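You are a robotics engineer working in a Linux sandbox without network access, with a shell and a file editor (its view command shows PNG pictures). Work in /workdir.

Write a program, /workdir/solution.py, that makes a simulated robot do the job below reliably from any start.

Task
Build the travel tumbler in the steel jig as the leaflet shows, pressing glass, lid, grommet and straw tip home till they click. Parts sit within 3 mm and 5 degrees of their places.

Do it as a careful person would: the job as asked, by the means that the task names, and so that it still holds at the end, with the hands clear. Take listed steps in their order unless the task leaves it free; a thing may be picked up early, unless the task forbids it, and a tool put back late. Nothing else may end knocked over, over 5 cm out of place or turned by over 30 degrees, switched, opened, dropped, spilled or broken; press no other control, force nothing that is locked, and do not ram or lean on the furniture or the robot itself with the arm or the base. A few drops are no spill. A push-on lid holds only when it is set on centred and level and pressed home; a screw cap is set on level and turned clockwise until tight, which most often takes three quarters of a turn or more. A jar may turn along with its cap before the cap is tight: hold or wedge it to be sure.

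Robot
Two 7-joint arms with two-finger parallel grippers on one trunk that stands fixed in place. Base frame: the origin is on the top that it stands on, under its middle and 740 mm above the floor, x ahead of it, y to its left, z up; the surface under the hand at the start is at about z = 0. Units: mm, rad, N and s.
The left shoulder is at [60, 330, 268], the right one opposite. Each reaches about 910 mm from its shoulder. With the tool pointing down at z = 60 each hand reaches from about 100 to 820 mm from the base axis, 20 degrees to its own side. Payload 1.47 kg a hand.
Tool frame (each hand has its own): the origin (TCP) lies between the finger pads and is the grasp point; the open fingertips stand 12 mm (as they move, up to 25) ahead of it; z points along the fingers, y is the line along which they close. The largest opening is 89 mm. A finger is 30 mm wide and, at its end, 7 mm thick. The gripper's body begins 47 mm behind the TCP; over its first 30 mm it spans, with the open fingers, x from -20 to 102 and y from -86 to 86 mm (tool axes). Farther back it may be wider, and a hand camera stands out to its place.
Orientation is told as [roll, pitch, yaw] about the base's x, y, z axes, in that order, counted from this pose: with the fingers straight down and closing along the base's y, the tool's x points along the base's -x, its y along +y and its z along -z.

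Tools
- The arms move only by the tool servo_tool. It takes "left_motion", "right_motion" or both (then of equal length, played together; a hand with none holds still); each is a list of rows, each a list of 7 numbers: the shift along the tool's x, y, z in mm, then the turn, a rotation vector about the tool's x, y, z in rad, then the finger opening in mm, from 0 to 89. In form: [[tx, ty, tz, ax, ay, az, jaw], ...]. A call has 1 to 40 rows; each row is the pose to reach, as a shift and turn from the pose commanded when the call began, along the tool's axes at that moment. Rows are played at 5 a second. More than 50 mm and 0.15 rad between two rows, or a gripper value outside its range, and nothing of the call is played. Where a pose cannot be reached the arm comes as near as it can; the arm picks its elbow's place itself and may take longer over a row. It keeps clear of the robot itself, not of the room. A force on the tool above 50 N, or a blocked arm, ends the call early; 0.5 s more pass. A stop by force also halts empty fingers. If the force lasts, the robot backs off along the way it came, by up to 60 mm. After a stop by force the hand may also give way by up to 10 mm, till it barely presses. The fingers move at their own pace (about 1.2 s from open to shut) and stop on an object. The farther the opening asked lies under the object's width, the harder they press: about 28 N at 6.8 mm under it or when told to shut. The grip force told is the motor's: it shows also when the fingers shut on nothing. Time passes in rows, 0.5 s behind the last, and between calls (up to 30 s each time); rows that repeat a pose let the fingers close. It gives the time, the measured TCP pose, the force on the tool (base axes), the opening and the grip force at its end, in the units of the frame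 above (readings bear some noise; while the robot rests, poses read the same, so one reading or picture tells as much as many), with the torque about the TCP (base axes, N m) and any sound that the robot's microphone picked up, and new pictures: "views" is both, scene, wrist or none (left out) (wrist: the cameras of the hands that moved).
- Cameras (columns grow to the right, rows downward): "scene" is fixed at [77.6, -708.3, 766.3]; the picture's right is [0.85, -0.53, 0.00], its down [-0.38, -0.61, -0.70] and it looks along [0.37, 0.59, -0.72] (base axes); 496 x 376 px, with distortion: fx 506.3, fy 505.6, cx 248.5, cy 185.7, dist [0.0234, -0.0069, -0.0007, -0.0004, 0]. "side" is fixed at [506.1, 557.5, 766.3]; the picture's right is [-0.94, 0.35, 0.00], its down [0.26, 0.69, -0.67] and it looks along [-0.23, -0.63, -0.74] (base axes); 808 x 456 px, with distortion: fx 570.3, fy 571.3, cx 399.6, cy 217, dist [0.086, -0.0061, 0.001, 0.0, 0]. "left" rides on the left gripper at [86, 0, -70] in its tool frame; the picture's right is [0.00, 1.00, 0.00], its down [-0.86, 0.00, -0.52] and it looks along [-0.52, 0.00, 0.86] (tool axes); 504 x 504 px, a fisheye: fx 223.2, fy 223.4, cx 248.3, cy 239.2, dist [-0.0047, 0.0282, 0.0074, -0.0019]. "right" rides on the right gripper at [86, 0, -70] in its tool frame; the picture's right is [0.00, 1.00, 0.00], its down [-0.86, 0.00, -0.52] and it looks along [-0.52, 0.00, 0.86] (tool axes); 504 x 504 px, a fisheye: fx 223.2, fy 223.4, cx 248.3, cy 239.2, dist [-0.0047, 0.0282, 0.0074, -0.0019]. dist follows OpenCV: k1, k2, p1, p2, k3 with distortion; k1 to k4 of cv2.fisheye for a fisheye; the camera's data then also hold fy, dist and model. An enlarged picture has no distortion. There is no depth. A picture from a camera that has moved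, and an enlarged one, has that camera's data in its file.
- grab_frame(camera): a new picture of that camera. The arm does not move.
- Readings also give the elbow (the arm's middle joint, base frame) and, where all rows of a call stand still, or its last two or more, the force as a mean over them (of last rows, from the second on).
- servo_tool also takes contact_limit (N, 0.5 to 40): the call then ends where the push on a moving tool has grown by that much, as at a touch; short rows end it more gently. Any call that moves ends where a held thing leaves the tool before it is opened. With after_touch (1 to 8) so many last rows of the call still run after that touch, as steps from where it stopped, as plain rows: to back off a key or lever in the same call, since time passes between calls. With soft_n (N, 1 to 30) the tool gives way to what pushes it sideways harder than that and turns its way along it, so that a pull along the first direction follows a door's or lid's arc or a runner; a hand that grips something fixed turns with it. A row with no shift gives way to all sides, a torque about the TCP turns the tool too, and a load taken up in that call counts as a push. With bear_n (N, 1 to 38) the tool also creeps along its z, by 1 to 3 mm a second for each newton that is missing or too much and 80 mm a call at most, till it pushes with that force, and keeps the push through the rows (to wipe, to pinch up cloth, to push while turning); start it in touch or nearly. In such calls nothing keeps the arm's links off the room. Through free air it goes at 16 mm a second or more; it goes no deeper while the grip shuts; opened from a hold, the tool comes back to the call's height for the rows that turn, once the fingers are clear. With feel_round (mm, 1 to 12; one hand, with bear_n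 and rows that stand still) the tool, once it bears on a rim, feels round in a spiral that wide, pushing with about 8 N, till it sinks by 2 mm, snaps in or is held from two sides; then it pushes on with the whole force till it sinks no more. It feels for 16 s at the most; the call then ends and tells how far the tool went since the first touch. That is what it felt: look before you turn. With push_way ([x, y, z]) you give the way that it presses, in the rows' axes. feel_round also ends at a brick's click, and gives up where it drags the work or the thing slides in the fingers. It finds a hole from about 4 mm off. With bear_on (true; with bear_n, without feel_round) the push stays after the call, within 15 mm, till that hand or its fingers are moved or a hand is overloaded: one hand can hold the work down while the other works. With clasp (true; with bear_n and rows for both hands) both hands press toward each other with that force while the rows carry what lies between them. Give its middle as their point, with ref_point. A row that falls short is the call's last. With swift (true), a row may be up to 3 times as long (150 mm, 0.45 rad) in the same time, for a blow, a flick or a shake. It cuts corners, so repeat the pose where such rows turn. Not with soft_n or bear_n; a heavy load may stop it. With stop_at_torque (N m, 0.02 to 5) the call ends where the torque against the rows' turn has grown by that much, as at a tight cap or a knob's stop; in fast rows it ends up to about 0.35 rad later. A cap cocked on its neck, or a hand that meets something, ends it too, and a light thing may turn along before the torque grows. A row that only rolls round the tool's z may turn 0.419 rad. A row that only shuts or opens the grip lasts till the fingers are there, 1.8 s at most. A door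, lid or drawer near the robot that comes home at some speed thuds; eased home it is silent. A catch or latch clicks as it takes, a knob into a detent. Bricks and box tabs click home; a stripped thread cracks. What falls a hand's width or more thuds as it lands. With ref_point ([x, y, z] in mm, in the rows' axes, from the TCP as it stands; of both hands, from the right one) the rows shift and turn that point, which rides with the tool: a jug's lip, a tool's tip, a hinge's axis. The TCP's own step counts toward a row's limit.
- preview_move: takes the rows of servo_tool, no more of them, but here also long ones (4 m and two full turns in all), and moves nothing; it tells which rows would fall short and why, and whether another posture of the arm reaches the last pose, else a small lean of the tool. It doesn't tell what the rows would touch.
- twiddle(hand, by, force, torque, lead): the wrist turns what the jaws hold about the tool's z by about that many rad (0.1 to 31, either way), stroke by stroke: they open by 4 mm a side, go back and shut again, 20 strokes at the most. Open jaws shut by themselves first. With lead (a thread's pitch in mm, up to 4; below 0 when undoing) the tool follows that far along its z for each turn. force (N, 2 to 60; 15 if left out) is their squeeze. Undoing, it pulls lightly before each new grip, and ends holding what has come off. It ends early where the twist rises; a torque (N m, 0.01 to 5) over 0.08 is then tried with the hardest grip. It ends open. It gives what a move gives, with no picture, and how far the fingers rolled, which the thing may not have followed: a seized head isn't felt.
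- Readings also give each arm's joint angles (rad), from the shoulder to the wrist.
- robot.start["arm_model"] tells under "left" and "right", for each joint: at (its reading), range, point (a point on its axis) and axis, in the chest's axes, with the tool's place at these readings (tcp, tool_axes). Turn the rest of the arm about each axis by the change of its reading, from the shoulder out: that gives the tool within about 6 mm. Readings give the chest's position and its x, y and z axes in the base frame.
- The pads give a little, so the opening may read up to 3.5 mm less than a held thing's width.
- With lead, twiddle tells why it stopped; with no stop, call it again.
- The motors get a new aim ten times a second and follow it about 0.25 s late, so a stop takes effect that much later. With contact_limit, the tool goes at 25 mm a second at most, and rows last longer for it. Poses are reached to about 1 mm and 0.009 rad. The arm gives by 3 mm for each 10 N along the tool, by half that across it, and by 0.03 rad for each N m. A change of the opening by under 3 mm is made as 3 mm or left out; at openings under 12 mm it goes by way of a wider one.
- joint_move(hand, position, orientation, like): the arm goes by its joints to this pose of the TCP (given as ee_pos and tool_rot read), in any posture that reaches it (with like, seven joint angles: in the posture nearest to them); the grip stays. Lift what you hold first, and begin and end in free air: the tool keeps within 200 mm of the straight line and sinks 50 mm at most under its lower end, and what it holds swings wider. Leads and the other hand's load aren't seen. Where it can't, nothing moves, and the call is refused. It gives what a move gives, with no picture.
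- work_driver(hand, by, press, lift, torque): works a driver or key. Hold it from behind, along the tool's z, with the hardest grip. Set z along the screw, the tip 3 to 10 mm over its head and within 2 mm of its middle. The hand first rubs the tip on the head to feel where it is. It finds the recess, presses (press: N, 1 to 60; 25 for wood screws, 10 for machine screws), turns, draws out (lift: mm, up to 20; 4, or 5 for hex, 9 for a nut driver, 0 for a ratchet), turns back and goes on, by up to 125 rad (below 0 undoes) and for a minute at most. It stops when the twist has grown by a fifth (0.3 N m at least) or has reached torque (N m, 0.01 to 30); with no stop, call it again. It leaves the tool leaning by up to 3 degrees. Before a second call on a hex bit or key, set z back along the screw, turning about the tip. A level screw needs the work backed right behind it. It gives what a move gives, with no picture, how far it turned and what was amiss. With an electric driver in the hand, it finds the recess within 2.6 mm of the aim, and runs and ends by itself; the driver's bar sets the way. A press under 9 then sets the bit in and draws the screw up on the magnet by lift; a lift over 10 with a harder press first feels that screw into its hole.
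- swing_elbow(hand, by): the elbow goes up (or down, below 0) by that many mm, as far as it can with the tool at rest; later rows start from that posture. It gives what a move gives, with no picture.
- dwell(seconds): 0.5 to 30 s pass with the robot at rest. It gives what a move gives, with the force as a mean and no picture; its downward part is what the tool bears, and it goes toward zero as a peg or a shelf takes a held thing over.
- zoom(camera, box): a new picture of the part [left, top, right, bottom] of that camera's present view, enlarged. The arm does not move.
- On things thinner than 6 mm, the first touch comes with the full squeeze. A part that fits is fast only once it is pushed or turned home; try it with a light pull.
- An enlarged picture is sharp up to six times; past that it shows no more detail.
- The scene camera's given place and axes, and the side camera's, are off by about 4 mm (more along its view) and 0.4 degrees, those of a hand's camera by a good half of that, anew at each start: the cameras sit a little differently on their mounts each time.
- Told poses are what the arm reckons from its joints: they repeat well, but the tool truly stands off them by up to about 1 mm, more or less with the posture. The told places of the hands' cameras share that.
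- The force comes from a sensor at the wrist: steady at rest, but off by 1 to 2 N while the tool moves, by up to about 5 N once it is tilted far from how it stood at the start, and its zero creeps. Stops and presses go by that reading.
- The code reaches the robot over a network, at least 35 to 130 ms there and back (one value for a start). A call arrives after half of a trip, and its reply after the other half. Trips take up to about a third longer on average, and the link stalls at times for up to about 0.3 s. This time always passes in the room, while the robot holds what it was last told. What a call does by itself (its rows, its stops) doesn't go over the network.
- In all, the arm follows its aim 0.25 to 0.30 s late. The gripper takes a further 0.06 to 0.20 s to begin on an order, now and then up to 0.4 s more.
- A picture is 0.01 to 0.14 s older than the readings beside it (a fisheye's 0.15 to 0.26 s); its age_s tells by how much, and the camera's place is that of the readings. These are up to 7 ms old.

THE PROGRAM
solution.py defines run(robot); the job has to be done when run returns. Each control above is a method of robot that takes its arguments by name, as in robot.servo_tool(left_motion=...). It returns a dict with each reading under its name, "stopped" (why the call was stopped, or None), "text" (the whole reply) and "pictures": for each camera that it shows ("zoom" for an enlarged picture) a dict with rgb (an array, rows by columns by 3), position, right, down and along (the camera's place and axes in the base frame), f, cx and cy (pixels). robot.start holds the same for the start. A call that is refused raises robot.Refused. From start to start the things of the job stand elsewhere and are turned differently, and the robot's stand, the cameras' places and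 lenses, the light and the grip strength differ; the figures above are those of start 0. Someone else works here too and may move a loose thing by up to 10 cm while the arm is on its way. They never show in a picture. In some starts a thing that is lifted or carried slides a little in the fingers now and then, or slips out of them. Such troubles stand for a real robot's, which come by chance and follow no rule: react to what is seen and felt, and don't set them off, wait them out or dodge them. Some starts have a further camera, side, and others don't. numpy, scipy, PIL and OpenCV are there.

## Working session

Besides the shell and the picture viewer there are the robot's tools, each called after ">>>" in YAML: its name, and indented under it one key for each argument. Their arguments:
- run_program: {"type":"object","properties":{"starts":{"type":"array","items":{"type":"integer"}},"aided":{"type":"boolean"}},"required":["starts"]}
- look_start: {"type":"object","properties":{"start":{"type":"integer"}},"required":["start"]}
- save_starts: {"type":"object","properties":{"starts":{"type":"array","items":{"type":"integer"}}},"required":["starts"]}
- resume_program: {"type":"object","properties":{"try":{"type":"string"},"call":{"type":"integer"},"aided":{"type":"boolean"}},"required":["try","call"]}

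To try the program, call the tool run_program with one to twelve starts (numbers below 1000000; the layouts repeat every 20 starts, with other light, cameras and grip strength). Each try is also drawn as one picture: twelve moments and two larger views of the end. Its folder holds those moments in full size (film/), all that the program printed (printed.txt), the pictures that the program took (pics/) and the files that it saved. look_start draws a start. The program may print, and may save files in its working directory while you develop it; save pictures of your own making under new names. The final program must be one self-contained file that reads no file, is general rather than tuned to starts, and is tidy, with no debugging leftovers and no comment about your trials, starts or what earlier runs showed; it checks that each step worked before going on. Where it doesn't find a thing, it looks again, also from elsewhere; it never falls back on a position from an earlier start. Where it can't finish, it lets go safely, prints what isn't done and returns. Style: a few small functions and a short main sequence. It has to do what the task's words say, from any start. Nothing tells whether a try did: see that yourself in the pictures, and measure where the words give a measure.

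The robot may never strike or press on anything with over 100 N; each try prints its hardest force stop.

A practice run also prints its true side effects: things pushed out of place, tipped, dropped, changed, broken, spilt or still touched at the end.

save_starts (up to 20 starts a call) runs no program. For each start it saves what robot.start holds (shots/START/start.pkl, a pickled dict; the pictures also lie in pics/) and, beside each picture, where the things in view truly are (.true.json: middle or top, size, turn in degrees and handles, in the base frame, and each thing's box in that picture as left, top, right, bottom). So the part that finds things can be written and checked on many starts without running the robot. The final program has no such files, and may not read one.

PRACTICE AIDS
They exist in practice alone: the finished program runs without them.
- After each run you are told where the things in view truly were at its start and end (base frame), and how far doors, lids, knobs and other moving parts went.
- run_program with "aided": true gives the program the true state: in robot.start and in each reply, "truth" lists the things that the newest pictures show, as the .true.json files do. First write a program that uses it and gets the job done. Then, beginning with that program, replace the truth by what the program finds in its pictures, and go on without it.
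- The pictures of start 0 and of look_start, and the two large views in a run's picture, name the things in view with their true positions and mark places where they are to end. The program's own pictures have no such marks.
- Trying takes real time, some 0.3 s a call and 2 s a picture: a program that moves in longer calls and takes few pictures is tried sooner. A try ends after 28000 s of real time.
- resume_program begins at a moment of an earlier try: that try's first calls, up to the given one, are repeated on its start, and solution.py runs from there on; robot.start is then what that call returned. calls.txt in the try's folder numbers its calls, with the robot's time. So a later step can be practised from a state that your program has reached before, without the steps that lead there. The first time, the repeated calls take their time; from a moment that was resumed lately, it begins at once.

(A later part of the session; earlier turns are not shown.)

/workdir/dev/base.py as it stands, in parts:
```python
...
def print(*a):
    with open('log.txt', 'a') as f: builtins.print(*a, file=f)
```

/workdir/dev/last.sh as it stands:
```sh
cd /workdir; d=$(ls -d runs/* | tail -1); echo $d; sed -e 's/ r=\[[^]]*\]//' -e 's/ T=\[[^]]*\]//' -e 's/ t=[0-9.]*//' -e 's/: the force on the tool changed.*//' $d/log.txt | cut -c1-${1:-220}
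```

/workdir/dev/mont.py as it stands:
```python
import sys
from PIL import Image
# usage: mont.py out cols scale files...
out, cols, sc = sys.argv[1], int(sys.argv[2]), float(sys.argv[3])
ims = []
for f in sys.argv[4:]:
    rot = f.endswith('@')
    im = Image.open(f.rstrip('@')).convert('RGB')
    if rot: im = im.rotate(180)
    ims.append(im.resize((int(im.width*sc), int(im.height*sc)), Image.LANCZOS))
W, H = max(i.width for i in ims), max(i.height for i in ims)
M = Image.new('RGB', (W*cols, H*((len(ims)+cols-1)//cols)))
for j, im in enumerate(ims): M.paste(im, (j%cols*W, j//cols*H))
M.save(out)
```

View /workdir/start0/pics/000_side.png

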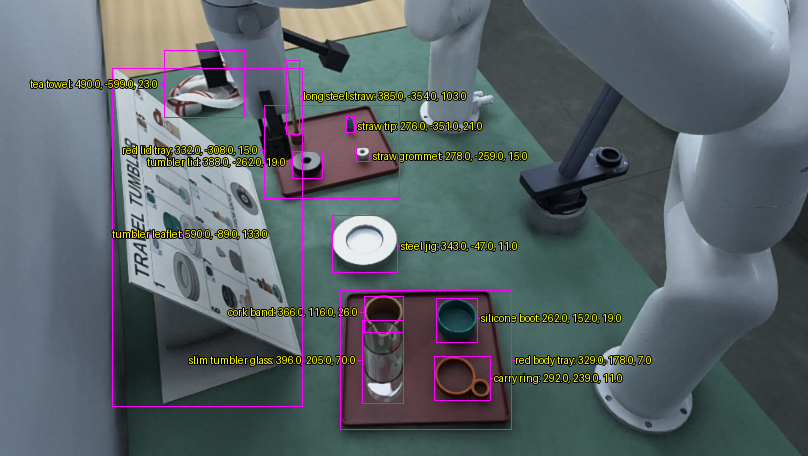

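```bash
cd /workdir && python dev/mont.py tmp/a.png 4 0.8 $(for i in 0 1 2 3 4 5 6 7; do echo shots/$i/pics/000_left.png; done) && cat dev/top.py && cat dev/p7.py && cat dev/p4.py && ls runs/009_start2 runs/009_start2/pics | head -60
```

```text
exec(open('/workdir/dev/base.py').read().split('import builtins')[0])
from scipy.ndimage import map_coordinates, gaussian_filter1d
from scipy.optimize import minimize
from scipy.signal import find_peaks
D = pickle.load(open('/workdir/runs/009_start2/data.pkl', 'rb'))
tiles=[]
for k, R in (('jig',55),('boot',29.5),('ring',28.5),('glass',24.4),('band',28.5),('lid',27.5),('grommet',12),('tip',7.5),('straw',4)):
    c = D[k+'_top']; t = D[k+'_truth']; top = t['foot_top_z'][1]
    x0 = np.array(t['centre'][:2])
    if k == 'ring': x0 = x0 - 0*np.array([np.cos(np.radians(t['yaw'])), np.sin(np.radians(t['yaw']))])
    img = cv2.GaussianBlur(c['rgb'].astype(np.float32), (0,0), 0.8)
    rr = np.arange(R*.1, R*1.12, 0.05); a = np.linspace(0, 2*np.pi, 120, endpoint=False)
    def prof(xy):
        P = np.stack([xy[0]+rr[None]*np.cos(a)[:, None], xy[1]+rr[None]*np.sin(a)[:, None], np.full((len(a), len(rr)), top)], -1)
        uv = project(c, P.reshape(-1, 3)).reshape(len(a), len(rr), 2).astype(np.float32)
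        v = cv2.remap(img, uv[..., 0], uv[..., 1], cv2.INTER_LINEAR, borderMode=cv2.BORDER_REPLICATE)
        return np.sqrt(np.linalg.norm(np.gradient(v, axis=1), axis=2)).mean(0)**2
    rng = 14 if k == 'ring' else 4
    cand = [x0+[dx, dy] for dx in np.arange(-rng, rng+.1, 1) for dy in np.arange(-rng, rng+.1, 1)]
    best = max(cand, key=lambda q: (gaussian_filter1d(prof(q), 6)**3).sum())
    r = minimize(lambda q: -(prof(best+q)**3).sum(), [0,0], method='Nelder-Mead', options=dict(initial_simplex=[[0,0],[.4,0],[0,.4]]))
    xy = best+r.x; g = prof(xy); pk, _ = find_peaks(g, prominence=g.max()*.04)
    print(k, 'off', xy-x0, 'cam', c['position']-[*xy, top], 'mm/px %.3f' % ((c['position'][2]-top)/c['f']), [(round(float(rr[i]), 2), round(float(g[i]), 1)) for i in pk])
    N = 330; s = 2.3*R/N*(2 if k == 'ring' else 1)
    u, v = np.meshgrid((np.arange(N)-N/2)*s, (np.arange(N)-N/2)*s)
    uv = project(c, np.stack([xy[0]-v, xy[1]-u, np.full(u.shape, top)], -1).reshape(-1, 3)).reshape(N, N, 2).astype(np.float32)
    tiles.append(cv2.remap(c['rgb'], uv[..., 0], uv[..., 1], cv2.INTER_CUBIC))
tiles.append(tiles[0]*0)
Image.fromarray(np.vstack([np.hstack(tiles[:5]), np.hstack(tiles[5:])])).save('/workdir/tmp/a.png')
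def ahead(w): return np.interp(w, [0, 8, 25, 48, 58, 70, 89], [24.5, 25.2, 25.2, 23.3, 21.6, 18.6, 12.4])
def tr(robot, n, cam='scene'):
    r = robot.grab_frame(camera=cam); t = truth(r).get(n); print('   truth', t and (n, t['centre'], t['tilt'], t['foot_top_z'], t['yaw']))
    return t
def pick(robot, A, t, w, tipz, yaw, opening, H=260):
    c = t['centre']; n = t['name']
    A.z(H); A.go([c[0], c[1], H], yaw, jaw=opening)
    for k in range(3):
        A.z(max(t['foot_top_z'][1], tipz)+ahead(opening)+15)
        c2 = tr(robot, n, A.name)['centre']
        if np.hypot(c2[0]-c[0], c2[1]-c[1]) < 1.5: break
        c = c2; A.go([c[0], c[1], A.cp[2]])
    A.z(tipz+ahead(w), step=10)
    A.go(jaw=max(0, w-8), hold=2); A.show('grip')
    A.z(A.cp[2]+35, step=8); A.z(H); A.show('lift')
def profile(A, z0, z1, dz, fmax):
    A.z(z0); A.show('above')
    A.z(z1, step=2, contact_limit=2.5); A.show('touch')
    while A.cp[2] > z1:
        A.z(A.cp[2]-dz); A.show('down')
        if A.F[2] > fmax: break
def pics(robot, A, n, half):
    pic = robot.grab_frame(camera=A.name)['pictures'][A.name]; save(pic, n+'_w')
    save(zoom_at(robot, A.name, pic, A.p-[0,0,half], np.array([30,30,half])), n)

def zp(robot, A, n, P):
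    pic = robot.grab_frame(camera=A.name)['pictures'][A.name]
    z = zoom_at(robot, A.name, pic, P, np.array([42,42,8])); save(z, n); pickle.dump((z, A.p, A.R), open(n+'.pkl', 'wb'))

def run(robot):
    st = {'r': robot.start}
    L, Rr = Arm(robot, 'left', st), Arm(robot, 'right', st)
    j = np.array([200.5, 72.7, 0]); a = np.radians(151); u = np.array([np.cos(a), np.sin(a), 0])
    c = np.array([230, 335, 0]) - 11.5*u
    R = down(a-np.pi/2)
    p = c - 24.2*u + [0, 0, 17-6+25.2]
    L.z(260); L.go([p[0], p[1], 260], R=R, jaw=24); L.show('over')
    L.z(70); zp(robot, L, 'ring0', c+11*u+[0,0,11])
    L.z(p[2], step=3, contact_limit=3); L.show('at'); print(L.get('joint angles'))
    L.go(jaw=0, hold=3); L.show('grip')
    zp(robot, L, f'ringg', c+11*u+[0,0,11])
    rel = L.R.T @ (c+[0,0,5] - L.p)
    L.z(60, step=8); zp(robot, L, 'ring1', L.p+L.R@rel+11*u); L.show('lift'); L.z(220)
    R = down(np.radians(180)); p = j + [0, 0, 146] - R@rel
    L.go([p[0], p[1], 220], R=R); zp(robot, L, 'ring2', L.p+L.R@rel); L.show('over')
    profile(L, p[2]+10, 160, 1.5, 3); zp(robot, L, 'ring3', L.p+L.R@rel)
    L.z(L.cp[2]+1.5); L.go(jaw=24); L.show('open'); L.z(220); tr(robot, 'carry ring'); zp(robot, L, 'ring4', j+[0,0,125])
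def ahead(w): return np.interp(w, [0, 8, 25, 48, 58, 70, 89], [24.5, 25.2, 25.2, 23.3, 21.6, 18.6, 12.4])
def tr(robot, n, cam='scene'):
    r = robot.grab_frame(camera=cam); t = truth(r).get(n); print('   truth', t and (n, t['centre'], t['tilt'], t['foot_top_z'], t['yaw']))
    return t
def pick(robot, A, t, w, tipz, yaw, opening, H=260):
    c = t['centre']; n = t['name']
    A.z(H); A.go([c[0], c[1], H], yaw, jaw=opening)
    for k in range(3):
        A.z(max(t['foot_top_z'][1], tipz)+ahead(opening)+15)
        c2 = tr(robot, n, A.name)['centre']
        if np.hypot(c2[0]-c[0], c2[1]-c[1]) < 1.5: break
        c = c2; A.go([c[0], c[1], A.cp[2]])
    A.z(tipz+ahead(w), step=10)
    A.go(jaw=max(0, w-8), hold=2); A.show('grip')
    A.z(A.cp[2]+35, step=8); A.z(H); A.show('lift')
def profile(A, z0, z1, dz, fmax):
    A.z(z0); A.show('above')
    A.z(z1, step=2, contact_limit=2.5); A.show('touch')
    while A.cp[2] > z1:
        A.z(A.cp[2]-dz); A.show('down')
        if A.F[2] > fmax: break
def pics(robot, A, n, half):
    pic = robot.grab_frame(camera=A.name)['pictures'][A.name]; save(pic, n+'_w')
    save(zoom_at(robot, A.name, pic, A.p-[0,0,half], np.array([30,30,half])), n)

def run(robot):
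    st = {'r': robot.start}
    L, Rr = Arm(robot, 'left', st), Arm(robot, 'right', st)
    T = {}
    for c in ('scene', 'side', 'right'): T.update(truth(robot.grab_frame(camera=c)))
    j = np.array([200.3, 72.6])
    t = T['carry ring']; a = np.radians(t['yaw']); t = dict(t)
    c = np.array(t['centre'])
    L.z(260); L.go([c[0], c[1], 260], a)
    L.z(70); pics(robot, L, 'ring0', 30)
    L.z(6.5+21.6, step=10); L.go(jaw=49, hold=2); L.show('grip'); L.z(60, step=8); pics(robot, L, 'ring1', 20); L.z(220)
    L.go([j[0], j[1], 220], np.pi/2)
    profile(L, 146+21.6+12, 120, 3, 5)
    L.go(jaw=75); L.z(220); tr(robot, 'carry ring')
    L.go([300, 330, 300])
    Y = -np.pi/2
    pick(robot, Rr, T['tumbler lid'], 55, 32-12, Y, 75, 280)
    Rr.go([j[0], j[1], 230]); pics(robot, Rr, 'lid', 30)
    profile(Rr, 146+15+22+10, 150, 2, 22)
    Rr.go(jaw=75); Rr.z(220); t = tr(robot, 'tumbler lid')
    Rr.go(jaw=30, hold=2); profile(Rr, t['foot_top_z'][1]+30, 150, 3, 35)
    Rr.z(220); top = tr(robot, 'tumbler lid')['foot_top_z'][1]
    pick(robot, Rr, T['straw grommet'], 24, 24-8, Y, 50, 280)
    Rr.go([j[0], j[1], 240]); pics(robot, Rr, 'grommet', 30)
    profile(Rr, top+11+25+8, 150, 2, 15)
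    Rr.go(jaw=45); Rr.z(230); t = tr(robot, 'straw grommet')
    Rr.go(jaw=6, hold=2); profile(Rr, t['foot_top_z'][1]+30, 150, 3, 30)
    Rr.z(230); top = tr(robot, 'straw grommet')['foot_top_z'][1]
    pick(robot, Rr, T['long steel straw'], 8, 200-25, Y, 40, 400)
    Rr.go([j[0], j[1], 400]); pics(robot, Rr, 'straw', 110)
    Rr.z(top+170+25+8); Rr.z(300, step=2, contact_limit=2.5); Rr.show('in')
    profile(Rr, Rr.cp[2], 200, 2, 8)
    Rr.go(jaw=30); Rr.z(280); t = tr(robot, 'long steel straw'); pics(robot, Rr, 'straw2', 50)
runs/009_start2:
calls.txt
data.pkl
film
film.png
log.txt
pics
printed.txt
solution.py

runs/009_start2/pics:
000_left.json
000_left.png
000_right.json
000_right.png
000_scene.json
000_scene.png
000_side.json
000_side.png
006_left.json
006_left.png
007_zoom.json
007_zoom.png
012_left.json
012_left.png
013_zoom.json
013_zoom.png
018_left.json
018_left.png
027_zoom.json
027_zoom.png
039_left.json
039_left.png
040_zoom.json
040_zoom.png
045_left.json
045_left.png
054_zoom.json
054_zoom.png
067_left.json
067_left.png
068_zoom.json
068_zoom.png
073_left.json
073_left.png
081_zoom.json
081_zoom.png
092_left.json
092_left.png
093_zoom.json
093_zoom.png
098_left.json
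098_left.png
106_zoom.json
106_zoom.png
120_right.json
120_right.png
121_zoom.json
121_zoom.png
125_right.json
```

View /workdir/tmp/a.png

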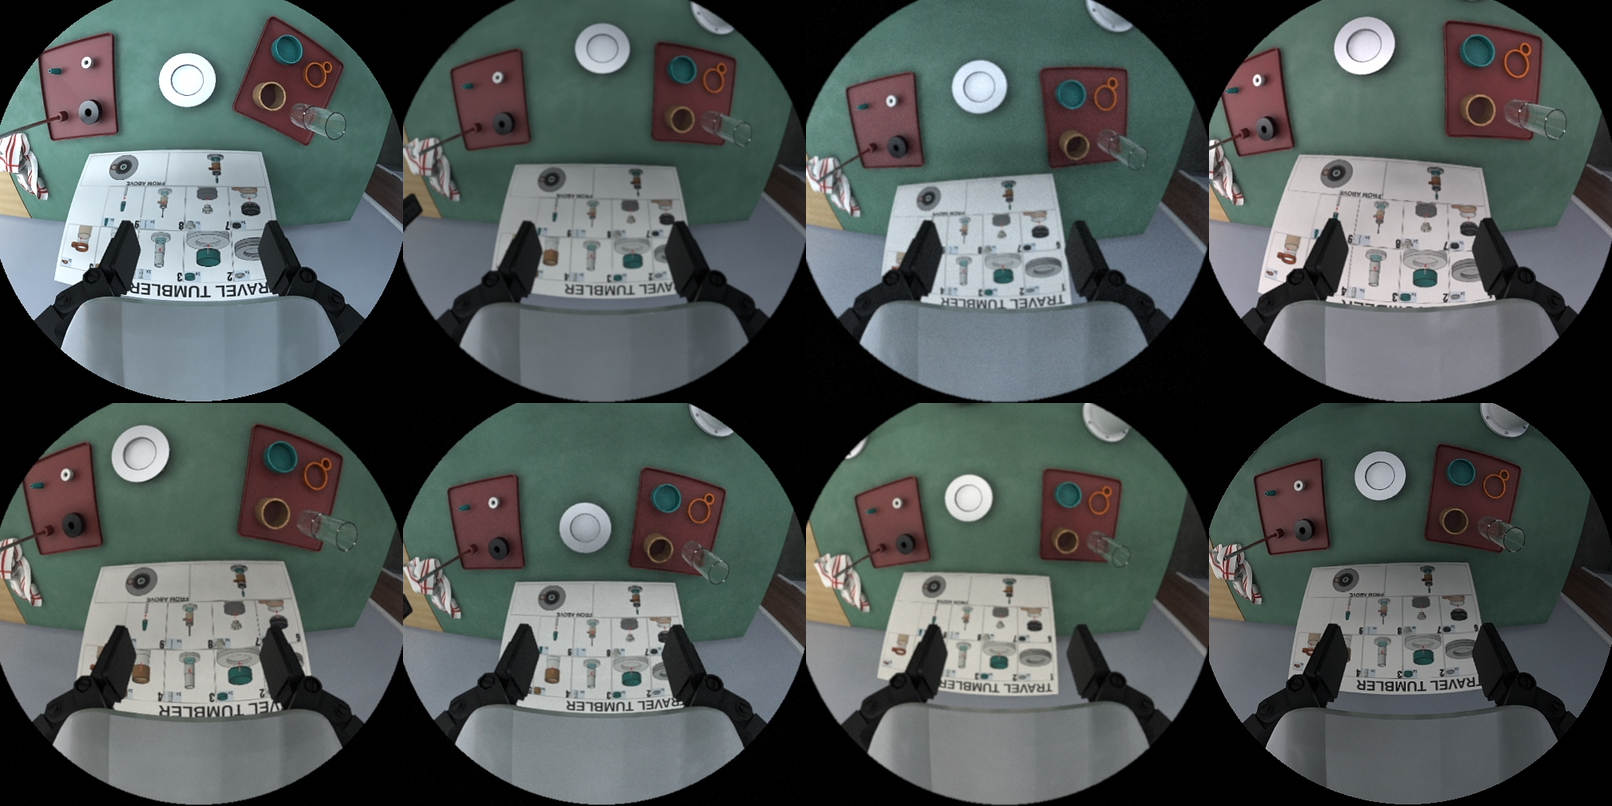

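```bash
cd /workdir && cat dev/p3.py | head -40; head -c 5000 runs/005_start5/printed.txt; echo; sed -e 's/ t=[0-9.]*//' runs/007_start1/log.txt | cut -c1-200 | sed -n 1,75p
```

```text
def ahead(w): return np.interp(w, [0, 8, 25, 48, 58, 70, 89], [24.5, 25.2, 25.2, 23.3, 21.6, 18.6, 12.4])
def tr(robot, n, cam='scene'):
    r = robot.grab_frame(camera=cam); t = truth(r).get(n); print('   truth', t and (n, t['centre'], t['tilt'], t['foot_top_z'], t['yaw']))
    return t
def pick(robot, A, t, w, tipz, yaw, opening, H=260):
    c = t['centre']; n = t['name']
    A.z(H); A.go([c[0], c[1], H], yaw, jaw=opening)
    for k in range(3):
        A.z(max(t['foot_top_z'][1], tipz)+ahead(opening)+15)
        c2 = tr(robot, n, A.name)['centre']
        if np.hypot(c2[0]-c[0], c2[1]-c[1]) < 1.5: break
        c = c2; A.go([c[0], c[1], A.cp[2]])
    A.z(tipz+ahead(w), step=10)
    A.go(jaw=max(0, w-8), hold=2); A.show('grip')
    A.z(A.cp[2]+35, step=8); A.z(H); A.show('lift')
def profile(A, z0, z1, dz, fmax):
    A.z(z0); A.show('above')
    A.z(z1, step=2, contact_limit=2.5); A.show('touch')
    while A.cp[2] > z1:
        A.z(A.cp[2]-dz); A.show('down')
        if A.F[2] > fmax: break
def pics(robot, A, n, half):
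    pic = robot.grab_frame(camera=A.name)['pictures'][A.name]; save(pic, n+'_w')
    save(zoom_at(robot, A.name, pic, A.p-[0,0,half], np.array([30,30,half])), n)
def run(robot):
    st = {'r': robot.start}
    L, Rr = Arm(robot, 'left', st), Arm(robot, 'right', st)
    T = truth(robot.start)
    j = np.array(T['steel jig']['centre'])
    Rr.go([300, -420, 330])
    Y = np.pi/2
    pick(robot, L, T['silicone boot'], 59, 33-12, Y, 80)
    L.go([j[0], j[1], 120]); pics(robot, L, 'boot', 30)
    profile(L, 22+16+21.5+10, 30, 2, 8)
    L.go(jaw=75); L.z(120); tr(robot, 'silicone boot')
    pick(robot, L, T['slim tumbler glass'], 49, 135-35, Y, 75)
    L.go([j[0], j[1], 200]); pics(robot, L, 'glass', 60)
    profile(L, 40+95+23.3+10, 120, 2, 22)
    L.go(jaw=75); L.z(220); t = tr(robot, 'slim tumbler glass')
    L.go(jaw=38, hold=2); profile(L, t['foot_top_z'][1]+30, 150, 2, 40)
at         t=10.5 p=[289.3, 215.4, 42.2] r=[-0.004, 0.0, 1.572] F=[-0.2, -0.2, 0.0] T=[0.0, -0.02, 0.01] gap=80.1 g=0.0 
grip       t=12.4 p=[289.8, 215.1, 42.4] r=[-0.004, 0.0, 1.572] F=[0.0, -0.3, 0.2] T=[0.05, 0.0, 0.01] gap=50.8 g=0.0 
lift       t=16.1 p=[290.2, 215.0, 259.9] r=[-0.004, 0.0, 1.572] F=[0.1, 0.1, 0.0] T=[-0.03, 0.01, 0.0] gap=50.8 g=0.1 
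above      t=19.9 p=[362.0, 46.5, 61.5] r=[-0.002, 0.0, 1.572] F=[0.4, 0.2, 0.1] T=[-0.03, 0.05, 0.0] gap=50.8 g=0.1 
down       t=21.0 p=[362.1, 46.7, 58.6] r=[-0.002, 0.0, 1.572] F=[0.0, -0.2, 0.1] T=[0.04, 0.01, 0.01] gap=50.8 g=0.0 
down       t=22.0 p=[362.0, 46.4, 55.4] r=[-0.002, 0.0, 1.572] F=[0.2, -0.2, 0.1] T=[0.03, 0.03, -0.01] gap=50.8 g=0.0 
down       t=23.1 p=[362.1, 46.6, 52.7] r=[-0.002, 0.0, 1.572] F=[0.0, -0.1, 0.2] T=[0.02, 0.0, 0.0] gap=50.8 g=0.0 
down       t=24.2 p=[361.8, 46.5, 49.5] r=[-0.002, 0.0, 1.572] F=[0.2, -0.2, 0.0] T=[0.04, 0.03, 0.0] gap=50.8 g=0.1 
down       t=25.2 p=[362.3, 46.0, 46.4] r=[-0.002, 0.0, 1.572] F=[-0.1, -0.1, 0.3] T=[0.01, -0.01, 0.0] gap=50.8 g=0.0 
down       t=26.3 p=[362.8, 45.8, 44.9] r=[-0.002, 0.0, 1.572] F=[0.3, 0.2, 2.8] T=[0.04, 0.1, 0.0] gap=50.8 g=0.2 
down       t=27.3 p=[363.1, 45.8, 44.7] r=[0.0, 0.0, 1.572] F=[-1.5, 1.8, 11.0] T=[0.23, 0.21, -0.06] gap=51.7 g=2.4 
   truth ('silicone boot', [319.0, 211.0, 19.0], 0, [5.0, 33.0], 75.0)
at         t=38.2 p=[407.2, 299.3, 123.3] r=[-0.002, 0.0, 1.572] F=[-0.1, 0.0, -0.1] T=[-0.01, 0.0, 0.0] gap=74.8 g=0.2 
grip       t=40.6 p=[407.2, 299.3, 123.3] r=[0.0, 0.0, 1.572] F=[0.1, -0.2, 0.5] T=[0.03, 0.03, 0.0] gap=48.5 g=26.8 
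lift       t=44.0 p=[407.1, 300.0, 260.0] r=[0.0, 0.0, 1.572] F=[0.1, -0.2, -0.9] T=[0.04, 0.03, -0.01] gap=48.5 g=27.0 
above      t=48.0 p=[362.4, 46.9, 158.4] r=[-0.002, 0.0, 1.572] F=[-0.1, 0.1, -0.9] T=[-0.02, -0.01, 0.0] gap=47.6 g=26.0 
down       t=49.0 p=[362.4, 47.0, 154.9] r=[0.0, -0.002, 1.572] F=[0.3, -0.2, -0.6] T=[0.03, 0.06, 0.0] gap=47.6 g=25.8 
down       t=50.1 p=[362.6, 47.0, 152.7] r=[0.0, 0.0, 1.572] F=[0.2, 0.0, -1.0] T=[0.0, 0.03, 0.0] gap=47.6 g=26.1 
down       t=51.2 p=[362.6, 47.1, 149.3] r=[0.0, 0.0, 1.572] F=[0.1, -0.1, -0.9] T=[0.02, 0.02, 0.0] gap=47.6 g=25.8 
down       t=52.2 p=[362.4, 47.1, 146.5] r=[-0.002, 0.0, 1.572] F=[0.1, -0.1, -0.9] T=[0.01, 0.02, -0.01] gap=47.6 g=26.0 
down       t=53.3 p=[362.5, 46.9, 143.3] r=[0.0, 0.0, 1.572] F=[0.2, 0.0, -0.7] T=[0.0, 0.03, 0.01] gap=47.6 g=25.9 
down       t=54.4 p=[362.4, 46.9, 140.0] r=[0.0, 0.0, 1.572] F=[0.2, -0.1, -0.7] T=[0.03, 0.04, 0.01] gap=47.6 g=26.2 
down       t=55.5 p=[362.4, 46.8, 137.3] r=[0.0, 0.0, 1.572] F=[0.0, 0.1, -0.9] T=[-0.01, 0.0, 0.0] gap=47.6 g=26.1 
down       t=56.6 p=[362.5, 46.7, 137.1] r=[0.0, -0.002, 1.572] F=[-1.7, 1.2, 4.4] T=[0.1, 0.06, 0.0] gap=47.6 g=25.7 
down       t=57.6 p=[362.9, 46.4, 137.2] r=[0.003, -0.004, 1.573] F=[-3.4, 2.9, 10.5] T=[0.22, 0.26, 0.0] gap=47.6 g=26.1 
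down       t=58.7 p=[363.3, 46.0, 137.2] r=[0.0, 0.0, 1.573] F=[-3.9, 3.4, 15.5] T=[0.18, 0.28, -0.03] gap=47.6 g=25.7 
down       t=59.7 p=[364.3, 45.1, 137.1] r=[0.0, 0.0, 1.573] F=[-5.2, 4.8, 20.8] T=[0.23, 0.38, -0.02] gap=47.6 g=26.0 
down       t=60.8 p=[364.9, 44.3, 136.5] r=[-0.002, 0.005, 1.571] F=[-5.7, 4.3, 25.9] T=[0.15, 0.44, -0.05] gap=47.6 g=26.5 
down       t=61.9 p=[365.0, 43.7, 133.9] r=[0.0, 0.007, 1.569] F=[-5.6, 3.8, 25.4] T=[0.03, 0.39, -0.04] gap=47.6 g=26.7 
down       t=63.0 p=[364.5, 44.0, 130.7] r=[-0.003, 0.005, 1.57] F=[-6.2, 4.5, 26.0] T=[0.1, 0.38, -0.01] gap=47.6 g=26.0 
down       t=64.0 p=[364.3, 43.4, 127.6] r=[-0.003, 0.004, 1.569] F=[-6.6, 4.2, 25.6] T=[0.11, 0.36, -0.01] gap=47.6 g=26.6 
down       t=65.1 p=[363.9, 43.7, 122.8] r=[-0.007, 0.005, 1.569] F=[-6.0, 1.9, 21.5] T=[0.09, 0.24, 0.0] gap=47.6 g=26.4 
down       t=66.2 p=[364.1, 43.2, 119.9] r=[-0.005, 0.005, 1.569] F=[-7.0, 1.8, 22.7] T=[0.12, 0.26, 0.0] gap=47.6 g=26.3 
   truth ('slim tumbler glass', [364.0, 47.0, 77.0], 0, [12.0, 142.0], 79.0)

grip       p=[230.6, 334.0, 47.0] r=[0.005, -0.004, 2.639] F=[0.2, 0.0, 0.3] T=[-0.01, 0.02, 0.0] gap=48.8 g=0.1 
above      p=[200.9, 73.8, 179.8] r=[0.0, 0.004, 1.573] F=[0.1, 0.1, 0.2] T=[-0.02, 0.01, 0.0] gap=48.8 g=0.1 
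touch      p=[200.7, 72.8, 166.7] r=[0.002, 0.005, 1.573] F=[-0.3, 0.2, 0.7] T=[-0.02, 0.03, 0.0] gap=49.2 g=0.2 stopped in row 9 (left hand): touch
down       p=[200.7, 72.0, 166.3] r=[0.005, 0.007, 1.571] F=[-1.3, 0.6, 5.3] T=[-0.02, 0.17, -0.01] gap=49.7 g=0.9 
   truth ('carry ring', [230.0, 335.0, 11.0], 0, [5.0, 17.0], 151.0)
   truth ('tumbler lid', [348.0, -159.0, 19.0], 0, [5.0, 32.0], 91.0)
grip       p=[347.9, -159.1, 42.5] r=[0.0, 0.0, -1.573] F=[-0.3, -0.2, 0.6] T=[0.02, -0.03, 0.01] gap=54.7 g=27.9 
lift       p=[347.7, -158.8, 280.4] r=[0.0, 0.0, -1.573] F=[0.0, -0.3, -0.2] T=[0.04, -0.01, 0.01] gap=54.7 g=27.5 
above      p=[200.6, 73.1, 193.4] r=[0.0, 0.0, -1.573] F=[-0.4, -0.1, 0.0] T=[0.01, -0.07, 0.0] gap=54.7 g=27.4 
touch      p=[200.2, 72.8, 175.8] r=[0.0, -0.002, -1.573] F=[-0.3, -0.6, 0.8] T=[0.0, -0.05, 0.0] gap=54.7 g=27.2 stopped in row 11 (right hand): the force on the tool changed by as much as was asked;
down       p=[200.3, 73.1, 175.8] r=[0.0, -0.002, -1.573] F=[-0.6, -1.4, 4.1] T=[-0.06, -0.04, 0.01] gap=54.7 g=27.3 
down       p=[200.6, 73.8, 175.8] r=[0.0, 0.0, -1.573] F=[-0.9, -2.2, 7.7] T=[-0.14, -0.01, 0.01] gap=54.7 g=26.9 
down       p=[201.1, 74.4, 175.9] r=[0.0, 0.002, -1.572] F=[-1.3, -2.8, 10.9] T=[-0.11, 0.02, 0.01] gap=54.7 g=27.3 
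down       p=[201.2, 74.6, 175.9] r=[0.002, 0.005, -1.573] F=[-1.1, -2.9, 13.7] T=[-0.14, 0.01, 0.0] gap=54.7 g=27.3 
down       p=[201.2, 75.2, 175.7] r=[0.002, 0.007, -1.573] F=[-1.3, -3.8, 17.2] T=[-0.11, 0.02, 0.01] gap=54.7 g=27.7 
down       p=[201.5, 76.3, 175.8] r=[0.003, 0.011, -1.572] F=[-1.6, -3.9, 20.0] T=[-0.07, 0.04, 0.01] gap=54.7 g=27.1 
down       p=[201.8, 76.5, 174.6] r=[0.004, 0.012, -1.574] F=[-1.9, -4.0, 21.5] T=[-0.08, 0.09, -0.05] gap=54.7 g=27.6 heard: snap
down       p=[201.5, 77.3, 173.6] r=[0.005, 0.016, -1.574] F=[-1.4, -4.3, 22.6] T=[-0.01, 0.04, -0.03] gap=54.7 g=28.1 
   truth ('tumbler lid', [201.0, 73.0, 151.0], 0, [137.0, 164.0], 91.0)
above      p=[200.6, 72.5, 194.4] r=[0.0, 0.0, -1.572] F=[-0.2, -0.1, 0.1] T=[0.01, -0.04, 0.0] gap=29.9 g=0.0 
touch      p=[200.7, 73.4, 189.3] r=[0.0, -0.002, -1.572] F=[-0.4, -0.5, 0.9] T=[0.02, -0.05, 0.0] gap=29.9 g=0.1 stopped in row 5 (right hand): the force on the tool changed by as much as was asked; 
down       p=[200.9, 73.6, 189.3] r=[0.0, 0.0, -1.572] F=[-0.8, -1.9, 5.9] T=[-0.09, 0.02, 0.0] gap=30.4 g=0.4 
down       p=[200.8, 73.9, 189.3] r=[0.0, 0.0, -1.572] F=[-0.7, -3.0, 11.0] T=[-0.21, 0.06, 0.02] gap=30.4 g=0.5 
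down       p=[201.2, 74.1, 189.4] r=[-0.002, 0.0, -1.574] F=[-1.9, -4.5, 16.2] T=[-0.27, 0.16, -0.03] gap=30.8 g=1.2 
down       p=[200.2, 75.4, 189.4] r=[-0.003, 0.0, -1.569] F=[-5.0, -5.9, 23.8] T=[-0.44, 0.39, -0.01] gap=29.2 g=5.8 
down       p=[200.0, 75.8, 189.7] r=[0.0, 0.002, -1.567] F=[-4.9, -7.2, 28.2] T=[-0.51, 0.36, -0.01] gap=27.6 g=3.4 
down       p=[200.1, 76.3, 190.1] r=[0.0, 0.002, -1.565] F=[-5.7, -8.3, 33.1] T=[-0.6, 0.36, 0.0] gap=28.3 g=5.1 
down       p=[200.4, 77.0, 190.0] r=[-0.004, 0.003, -1.571] F=[-5.7, -8.9, 37.0] T=[-0.68, 0.43, 0.05] gap=28.3 g=5.1 
   truth ('tumbler lid', [201.0, 74.0, 151.0], 0, [137.0, 164.0], 90.0)
   truth ('straw grommet', [238.0, -160.0, 15.0], 0, [5.0, 24.0], 91.0)
grip       p=[237.0, -160.4, 42.5] r=[0.002, -0.003, -1.574] F=[-0.6, -0.9, 3.2] T=[-0.01, 0.01, 0.01] gap=18.9 g=7.5 
lift       p=[236.4, -160.4, 279.8] r=[0.002, -0.002, -1.573] F=[0.2, -0.2, -0.3] T=[0.03, 0.03, 0.0] gap=18.9 g=7.6 
above      p=[201.1, 72.4, 207.4] r=[0.002, -0.002, -1.574] F=[-0.3, -0.1, 0.0] T=[0.01, -0.05, 0.0] gap=23.7 g=20.2 
touch      p=[200.9, 73.2, 192.7] r=[0.002, 0.0, -1.574] F=[-0.5, 0.3, 0.7] T=[0.0, -0.04, 0.0] gap=23.7 g=28.0 stopped in row 9 (right hand): the force on the tool changed by as much as was asked; th
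down       p=[201.4, 73.2, 192.7] r=[0.002, 0.002, -1.572] F=[-1.1, 0.5, 3.3] T=[-0.03, 0.0, 0.0] gap=23.7 g=27.3 
down       p=[201.5, 74.1, 192.7] r=[0.004, 0.002, -1.574] F=[-1.3, -1.4, 7.4] T=[-0.05, 0.05, 0.01] gap=23.7 g=28.0 
down       p=[201.5, 74.2, 192.7] r=[0.003, 0.003, -1.573] F=[-1.8, -1.9, 10.6] T=[-0.08, 0.04, 0.0] gap=23.7 g=27.9 
down       p=[201.8, 75.0, 192.6] r=[0.003, 0.005, -1.573] F=[-2.1, -2.7, 14.0] T=[-0.13, 0.07, 0.0] gap=23.7 g=27.8 
down       p=[202.0, 75.4, 192.6] r=[0.006, 0.009, -1.572] F=[-2.3, -2.9, 17.0] T=[-0.12, 0.11, 0.0] gap=23.7 g=27.4 
   truth ('straw grommet', [201.0, 74.0, 165.0], 0, [155.0, 174.0], 86.0)
above      p=[201.0, 72.9, 204.4] r=[0.003, -0.005, -1.573] F=[-0.1, -0.3, 0.2] T=[0.05, -0.01, 0.0] gap=6.0 g=0.1 
touch      p=[201.2, 73.4, 199.5] r=[0.003, -0.003, -1.573] F=[0.0, -0.1, 0.5] T=[0.0, 0.0, 0.01] gap=6.0 g=0.2 stopped in row 4 (right hand): the force on the tool changed by as much as was asked; th
down       p=[201.5, 74.3, 199.6] r=[0.003, -0.002, -1.573] F=[-0.5, -1.2, 5.3] T=[-0.04, 0.02, 0.0] gap=6.0 g=0.0 
down       p=[201.7, 74.4, 199.5] r=[0.004, 0.0, -1.572] F=[-1.2, -2.1, 10.3] T=[-0.06, 0.06, 0.0] gap=6.0 g=0.0 
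down       p=[202.3, 75.1, 199.6] r=[0.005, 0.002, -1.572] F=[-1.8, -3.0, 15.4] T=[-0.16, 0.1, 0.0] gap=6.0 g=0.1 
down       p=[202.4, 76.1, 199.6] r=[0.007, 0.005, -1.572] F=[-1.4, -3.7, 19.9] T=[-0.18, 0.07, 0.0] gap=6.0 g=0.1 
down       p=[202.6, 76.2, 198.4] r=[0.005, 0.004, -1.573] F=[-1.6, -4.4, 22.8] T=[-0.24, 0.14, 0.0] gap=6.9 g=1.1 heard: snap, pop
down       p=[202.1, 77.1, 199.2] r=[0.007, 0.005, -1.572] F=[-2.9, -6.0, 28.9] T=[-0.32, 0.17, 0.01] gap=6.4 g=0.1 heard: snap
down       p=[202.4, 78.1, 199.3] r=[0.007, 0.007, -1.571] F=[-3.6, -6.2, 33.6] T=[-0.4, 0.23, 0.01] gap=6.4 g=0.8 
   truth ('straw grommet', [201.0, 74.0, 164.0], 0, [154.0, 173.0], 86.0)
   truth ('long steel straw', [349.0, -251.0, 103.0], 0, [5.0, 200.0], 91.0)
grip       p=[348.1, -252.1, 201.3] r=[0.004, -0.003, -1.573] F=[0.0, -0.3, 0.0] T=[0.04, -0.02, 0.0] gap=8.1 g=28.0 
lift       p=[347.6, -251.2, 400.4] r=[0.004, -0.003, -1.571] F=[0.0, -0.4, -0.4] T=[0.05, -0.01, -0.01] gap=8.1 g=28.0 
in         p=[200.9, 73.7, 299.2] r=[0.004, -0.005, -1.573] F=[0.0, -0.2, 0.0] T=[0.03, -0.01, 0.0] gap=8.1 g=27.9 
above      p=[201.0, 73.7, 299.4] r=[0.004, -0.003, -1.573] F=[0.1, -0.3, 0.2] T=[0.04, 0.02, 0.01] gap=8.1 g=28.0 
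touch      p=[201.1, 73.8, 216.4] r=[0.004, -0.005, -1.573] F=[-0.3, -0.6, 0.7] T=[0.04, -0.02, 0.0] gap=8.1 g=28.0 stopped in row 35 (right hand): the force on the tool changed by as much as was aske
down       p=[201.2, 74.1, 216.4] r=[0.002, -0.005, -1.573] F=[-0.7, -1.6, 4.2] T=[-0.03, 0.02, 0.0] gap=8.1 g=27.5 
down       p=[201.9, 74.1, 216.6] r=[0.002, -0.003, -1.573] F=[-1.6, -1.7, 7.3] T=[-0.04, 0.06, 0.0] gap=8.1 g=27.5 
down       p=[201.8, 74.5, 216.6] r=[0.004, 0.0, -1.572] F=[-1.4, -2.5, 10.4] T=[0.01, 0.06, -0.01] gap=8.1 g=28.3 
   truth ('long steel straw', [201.0, 73.0, 118.0], 0, [20.0, 215.0], 87.0)
```

```bash
cd /workdir && python - <<'E'
import json,glob,numpy as np
for s in range(20):
    T={}
    for f in glob.glob(f'shots/{s}/pics/*.true.json'):
        for t in json.load(open(f))['things']: T[t['name']]=t
    L=T['tumbler leaflet']; a=np.radians(L['yaw']+90); n=np.array([np.cos(a),np.sin(a)]); w=np.array([-n[1],n[0]])
    c=np.array(L['centre'][:2]); out=[]
    for k in ('steel jig','cork band','slim tumbler glass','tumbler lid','long steel straw'):
        d=np.array(T[k]['centre'][:2])-c; out.append('%4.0f/%4.0f'%(-d@n-96, abs(d@w)-210))
    db=[np.hypot(*(np.array(T[k]['centre'][:2])-b)) for k,b in (('silicone boot',(60,330)),('carry ring',(60,330)),('straw grommet',(60,-330)),('straw tip',(60,-330)))]
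    print(s,L['centre'][:2],L['yaw'],L['size'],*out,np.round(db))
E
cat runs/009_start2/pics/007_zoom.json; echo; cat runs/009_start2/pics/006_left.json
```

```text
0 [590.0, -89.0] -90.0 [420.0, 193.0, 265.0]  151/-168  128/  -5   98/  84  106/ -37  109/  55 [269. 249. 229. 217.]
1 [563.0, 52.0] -91.0 [420.0, 193.0, 265.0]  267/-195  128/ -22  132/  72  115/   5  113/  97 [193. 170. 246. 195.]
2 [591.0, 15.0] -85.0 [420.0, 193.0, 265.0]  213/-150   80/  43   86/ 137  116/ -56  126/  36 [246. 210. 284. 236.]
3 [548.0, 171.0] -95.0 [420.0, 193.0, 265.0]  223/-157  125/ -48  138/  46   72/  72   63/ 163 [173. 200. 299. 235.]
4 [605.0, -32.0] -88.0 [420.0, 193.0, 265.0]  226/-130  106/ -49   93/  44  113/  37  115/ 129 [301. 259. 239. 241.]
5 [592.0, 63.0] -90.0 [420.0, 193.0, 265.0]  134/-194   96/ -67   89/  27  101/  18  105/ 110 [257. 239. 282. 234.]
6 [587.0, -4.0] -92.0 [420.0, 193.0, 265.0]  198/-208  111/  20  115/ 114   93/ -33   84/  58 [239. 217. 267. 235.]
7 [550.0, 54.0] -89.0 [420.0, 193.0, 265.0]  211/-208  110/ -53   99/  39  110/ -11  112/  81 [205. 183. 255. 199.]
8 [611.0, -76.0] -89.0 [420.0, 193.0, 265.0]  206/-177  131/ -19  113/  74  128/ -24  116/  67 [291. 253. 226. 240.]
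9 [545.0, -111.0] -88.0 [420.0, 193.0, 265.0]  153/-183   83/  46   77/ 140  107/ -44  101/  47 [265. 212. 181. 195.]
10 [600.0, 106.0] -95.0 [420.0, 193.0, 265.0]  207/ -84  114/-112  129/ -19   74/  87   65/ 178 [256. 225. 282. 244.]
11 [547.0, 70.0] -87.0 [420.0, 193.0, 265.0]   95/-188   94/ -12   84/  82  120/ -43  114/  49 [189. 184. 270. 216.]
12 [600.0, -52.0] -91.0 [420.0, 193.0, 265.0]  103/-209  118/   2  117/  96  108/ -36   99/  55 [274. 233. 244. 230.]
13 [593.0, 21.0] -87.0 [420.0, 193.0, 265.0]  137/-157  103/  18   89/ 111  109/  -9  125/  81 [228. 221. 277. 228.]
14 [612.0, 124.0] -88.0 [420.0, 193.0, 265.0]  256/-204  124/  10  105/ 102  130/ -44  120/  48 [217. 259. 346. 293.]
15 [561.0, 28.0] -88.0 [420.0, 193.0, 265.0]  144/-187  122/ -14  102/  77  129/ -14  122/  79 [193. 185. 223. 191.]
16 [609.0, 83.0] -90.0 [420.0, 193.0, 265.0]  123/-205  111/ -20  123/  74  125/   2  116/  93 [243. 222. 289. 248.]
17 [600.0, -102.0] -95.0 [420.0, 193.0, 265.0]  106/-196  143/  21  132/ 114   81/ -15   81/  77 [267. 243. 244. 232.]
18 [563.0, 107.0] -91.0 [420.0, 193.0, 265.0]  203/-135  133/ -70  122/  23  112/  42  116/ 133 [178. 182. 267. 204.]
19 [615.0, 128.0] -90.0 [420.0, 193.0, 265.0]  266/-139  139/-113  132/ -19  114/  93  113/ 184 [232. 217. 282. 244.]
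{"position": [278.3, 49.2, 145.9], "right": [-1.0, 0.001, -0.0036], "down": [-0.0011, 0.8548, 0.5191], "along": [0.0037, 0.5191, -0.8547], "f": 333.2, "cx": 249.8, "cy": 523.8, "age_s": 0.226}
{"position": [278.3, 49.2, 145.8], "right": [-1.0, 0.001, -0.0034], "down": [-0.001, 0.8546, 0.5193], "along": [0.0034, 0.5193, -0.8546], "f": 223.2, "cx": 248.3, "cy": 239.2, "fy": 223.4, "dist": [-0.0047, 0.0282, 0.0074, -0.0019], "model": "fisheye", "age_s": 0.217}
```

```bash
cd /workdir && python - <<'E'
import json,glob,numpy as np
for s in range(20):
    T={}
    for f in glob.glob(f'shots/{s}/pics/*.true.json'):
        for t in json.load(open(f))['things']: T[t['name']]=t
    print(s,[T[k]['yaw'] for k in ('tumbler leaflet','steel jig','red body tray','red lid tray','carry ring','silicone boot')], T['steel jig']['centre'], sorted(set(T)-{'tumbler leaflet','steel jig','red body tray','red lid tray','carry ring','silicone boot','cork band','slim tumbler glass','tumbler lid','long steel straw','straw grommet','straw tip'}))
E
ls runs/002_start2/pics runs/003_start5/pics | head -70; ls tmp
```

```text
0 [-90.0, 84.0, -109.0, -92.0, 131.0, 71.0] [343.0, -47.0, 11.0] ['tea towel']
1 [-91.0, 96.0, -89.0, -89.0, 151.0, 91.0] [200.0, 73.0, 11.0] ['tea towel']
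2 [-85.0, -41.0, -80.0, -92.0, 160.0, 100.0] [278.0, 48.0, 11.0] ['tea towel']
3 [-95.0, 136.0, -87.0, -89.0, 153.0, 93.0] [226.0, 146.0, 11.0] ['tea towel']
4 [-88.0, -170.0, -96.0, -89.0, 144.0, 84.0] [286.0, -123.0, 11.0] ['tea towel']
5 [-90.0, -152.0, -95.0, -93.0, 145.0, 85.0] [362.0, 47.0, 11.0] ['tea towel']
6 [-92.0, -14.0, -89.0, -86.0, 151.0, 91.0] [293.0, 4.0, 11.0] []
7 [-89.0, -21.0, -96.0, -90.0, 144.0, 84.0] [243.0, 47.0, 11.0] ['tea towel']
8 [-89.0, -161.0, -100.0, -81.0, 140.0, 80.0] [310.0, -114.0, 11.0] ['tea towel']
9 [-88.0, 87.0, -91.0, -84.0, 149.0, 89.0] [295.0, -93.0, 11.0] ['tea towel']
10 [-95.0, 91.0, -86.0, -90.0, 154.0, 94.0] [287.0, 7.0, 11.0] ['tea towel']
11 [-87.0, 170.0, -93.0, -84.0, 147.0, 87.0] [355.0, 82.0, 11.0] ['tea towel']
12 [-91.0, -83.0, -91.0, -85.0, 149.0, 89.0] [401.0, -50.0, 11.0] ['tea towel']
13 [-87.0, 75.0, -95.0, -97.0, 145.0, 85.0] [358.0, 62.0, 11.0] ['tea towel']
14 [-88.0, -5.0, -100.0, -82.0, 140.0, 80.0] [260.0, 106.0, 11.0] ['tea towel']
15 [-88.0, 125.0, -100.0, -84.0, 140.0, 80.0] [320.0, 43.0, 11.0] ['tea towel']
16 [-90.0, 37.0, -83.0, -84.0, 157.0, 97.0] [390.0, 78.0, 11.0] ['tea towel']
17 [-95.0, 67.0, -102.0, -94.0, 138.0, 78.0] [398.0, -98.0, 11.0] ['tea towel']
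18 [-91.0, 78.0, -98.0, -94.0, 142.0, 82.0] [263.0, 37.0, 11.0] ['tea towel']
19 [-90.0, 97.0, -94.0, -90.0, 146.0, 86.0] [253.0, 57.0, 11.0] []
runs/002_start2/pics:
000_left.json
000_left.png
000_right.json
000_right.png
000_scene.json
000_scene.png
000_side.json
000_side.png
001_zoom.json
001_zoom.png
002_zoom.json
002_zoom.png
003_zoom.json
003_zoom.png
004_zoom.json
004_zoom.png
005_zoom.json
005_zoom.png
006_zoom.json
006_zoom.png
007_zoom.json
007_zoom.png
008_zoom.json
008_zoom.png
009_zoom.json
009_zoom.png

runs/003_start5/pics:
000_left.json
000_left.png
000_right.json
000_right.png
000_scene.json
000_scene.png
000_side.json
000_side.png
002_left.json
002_left.png
003_zoom.json
003_zoom.png
004_zoom.json
004_zoom.png
005_zoom.json
005_zoom.png
006_zoom.json
006_zoom.png
007_zoom.json
007_zoom.png
012_left.json
012_left.png
013_zoom.json
013_zoom.png
019_left.json
019_left.png
021_zoom.json
021_zoom.png
027_left.json
027_left.png
028_zoom.json
028_zoom.png
034_left.json
034_left.png
035_zoom.json
035_zoom.png
041_left.json
041_left.png
042_zoom.json
042_zoom.png
048_right.json
a.png
b.png
m_left0.png
m_left1.png
m_right0.png
m_right1.png
m_scene0.png
m_scene1.png
```

```bash
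cd /workdir && python dev/mont.py tmp/a.png 3 1.0 runs/002_start2/pics/00[1-9]_zoom.png
```

```text
(no output)
```

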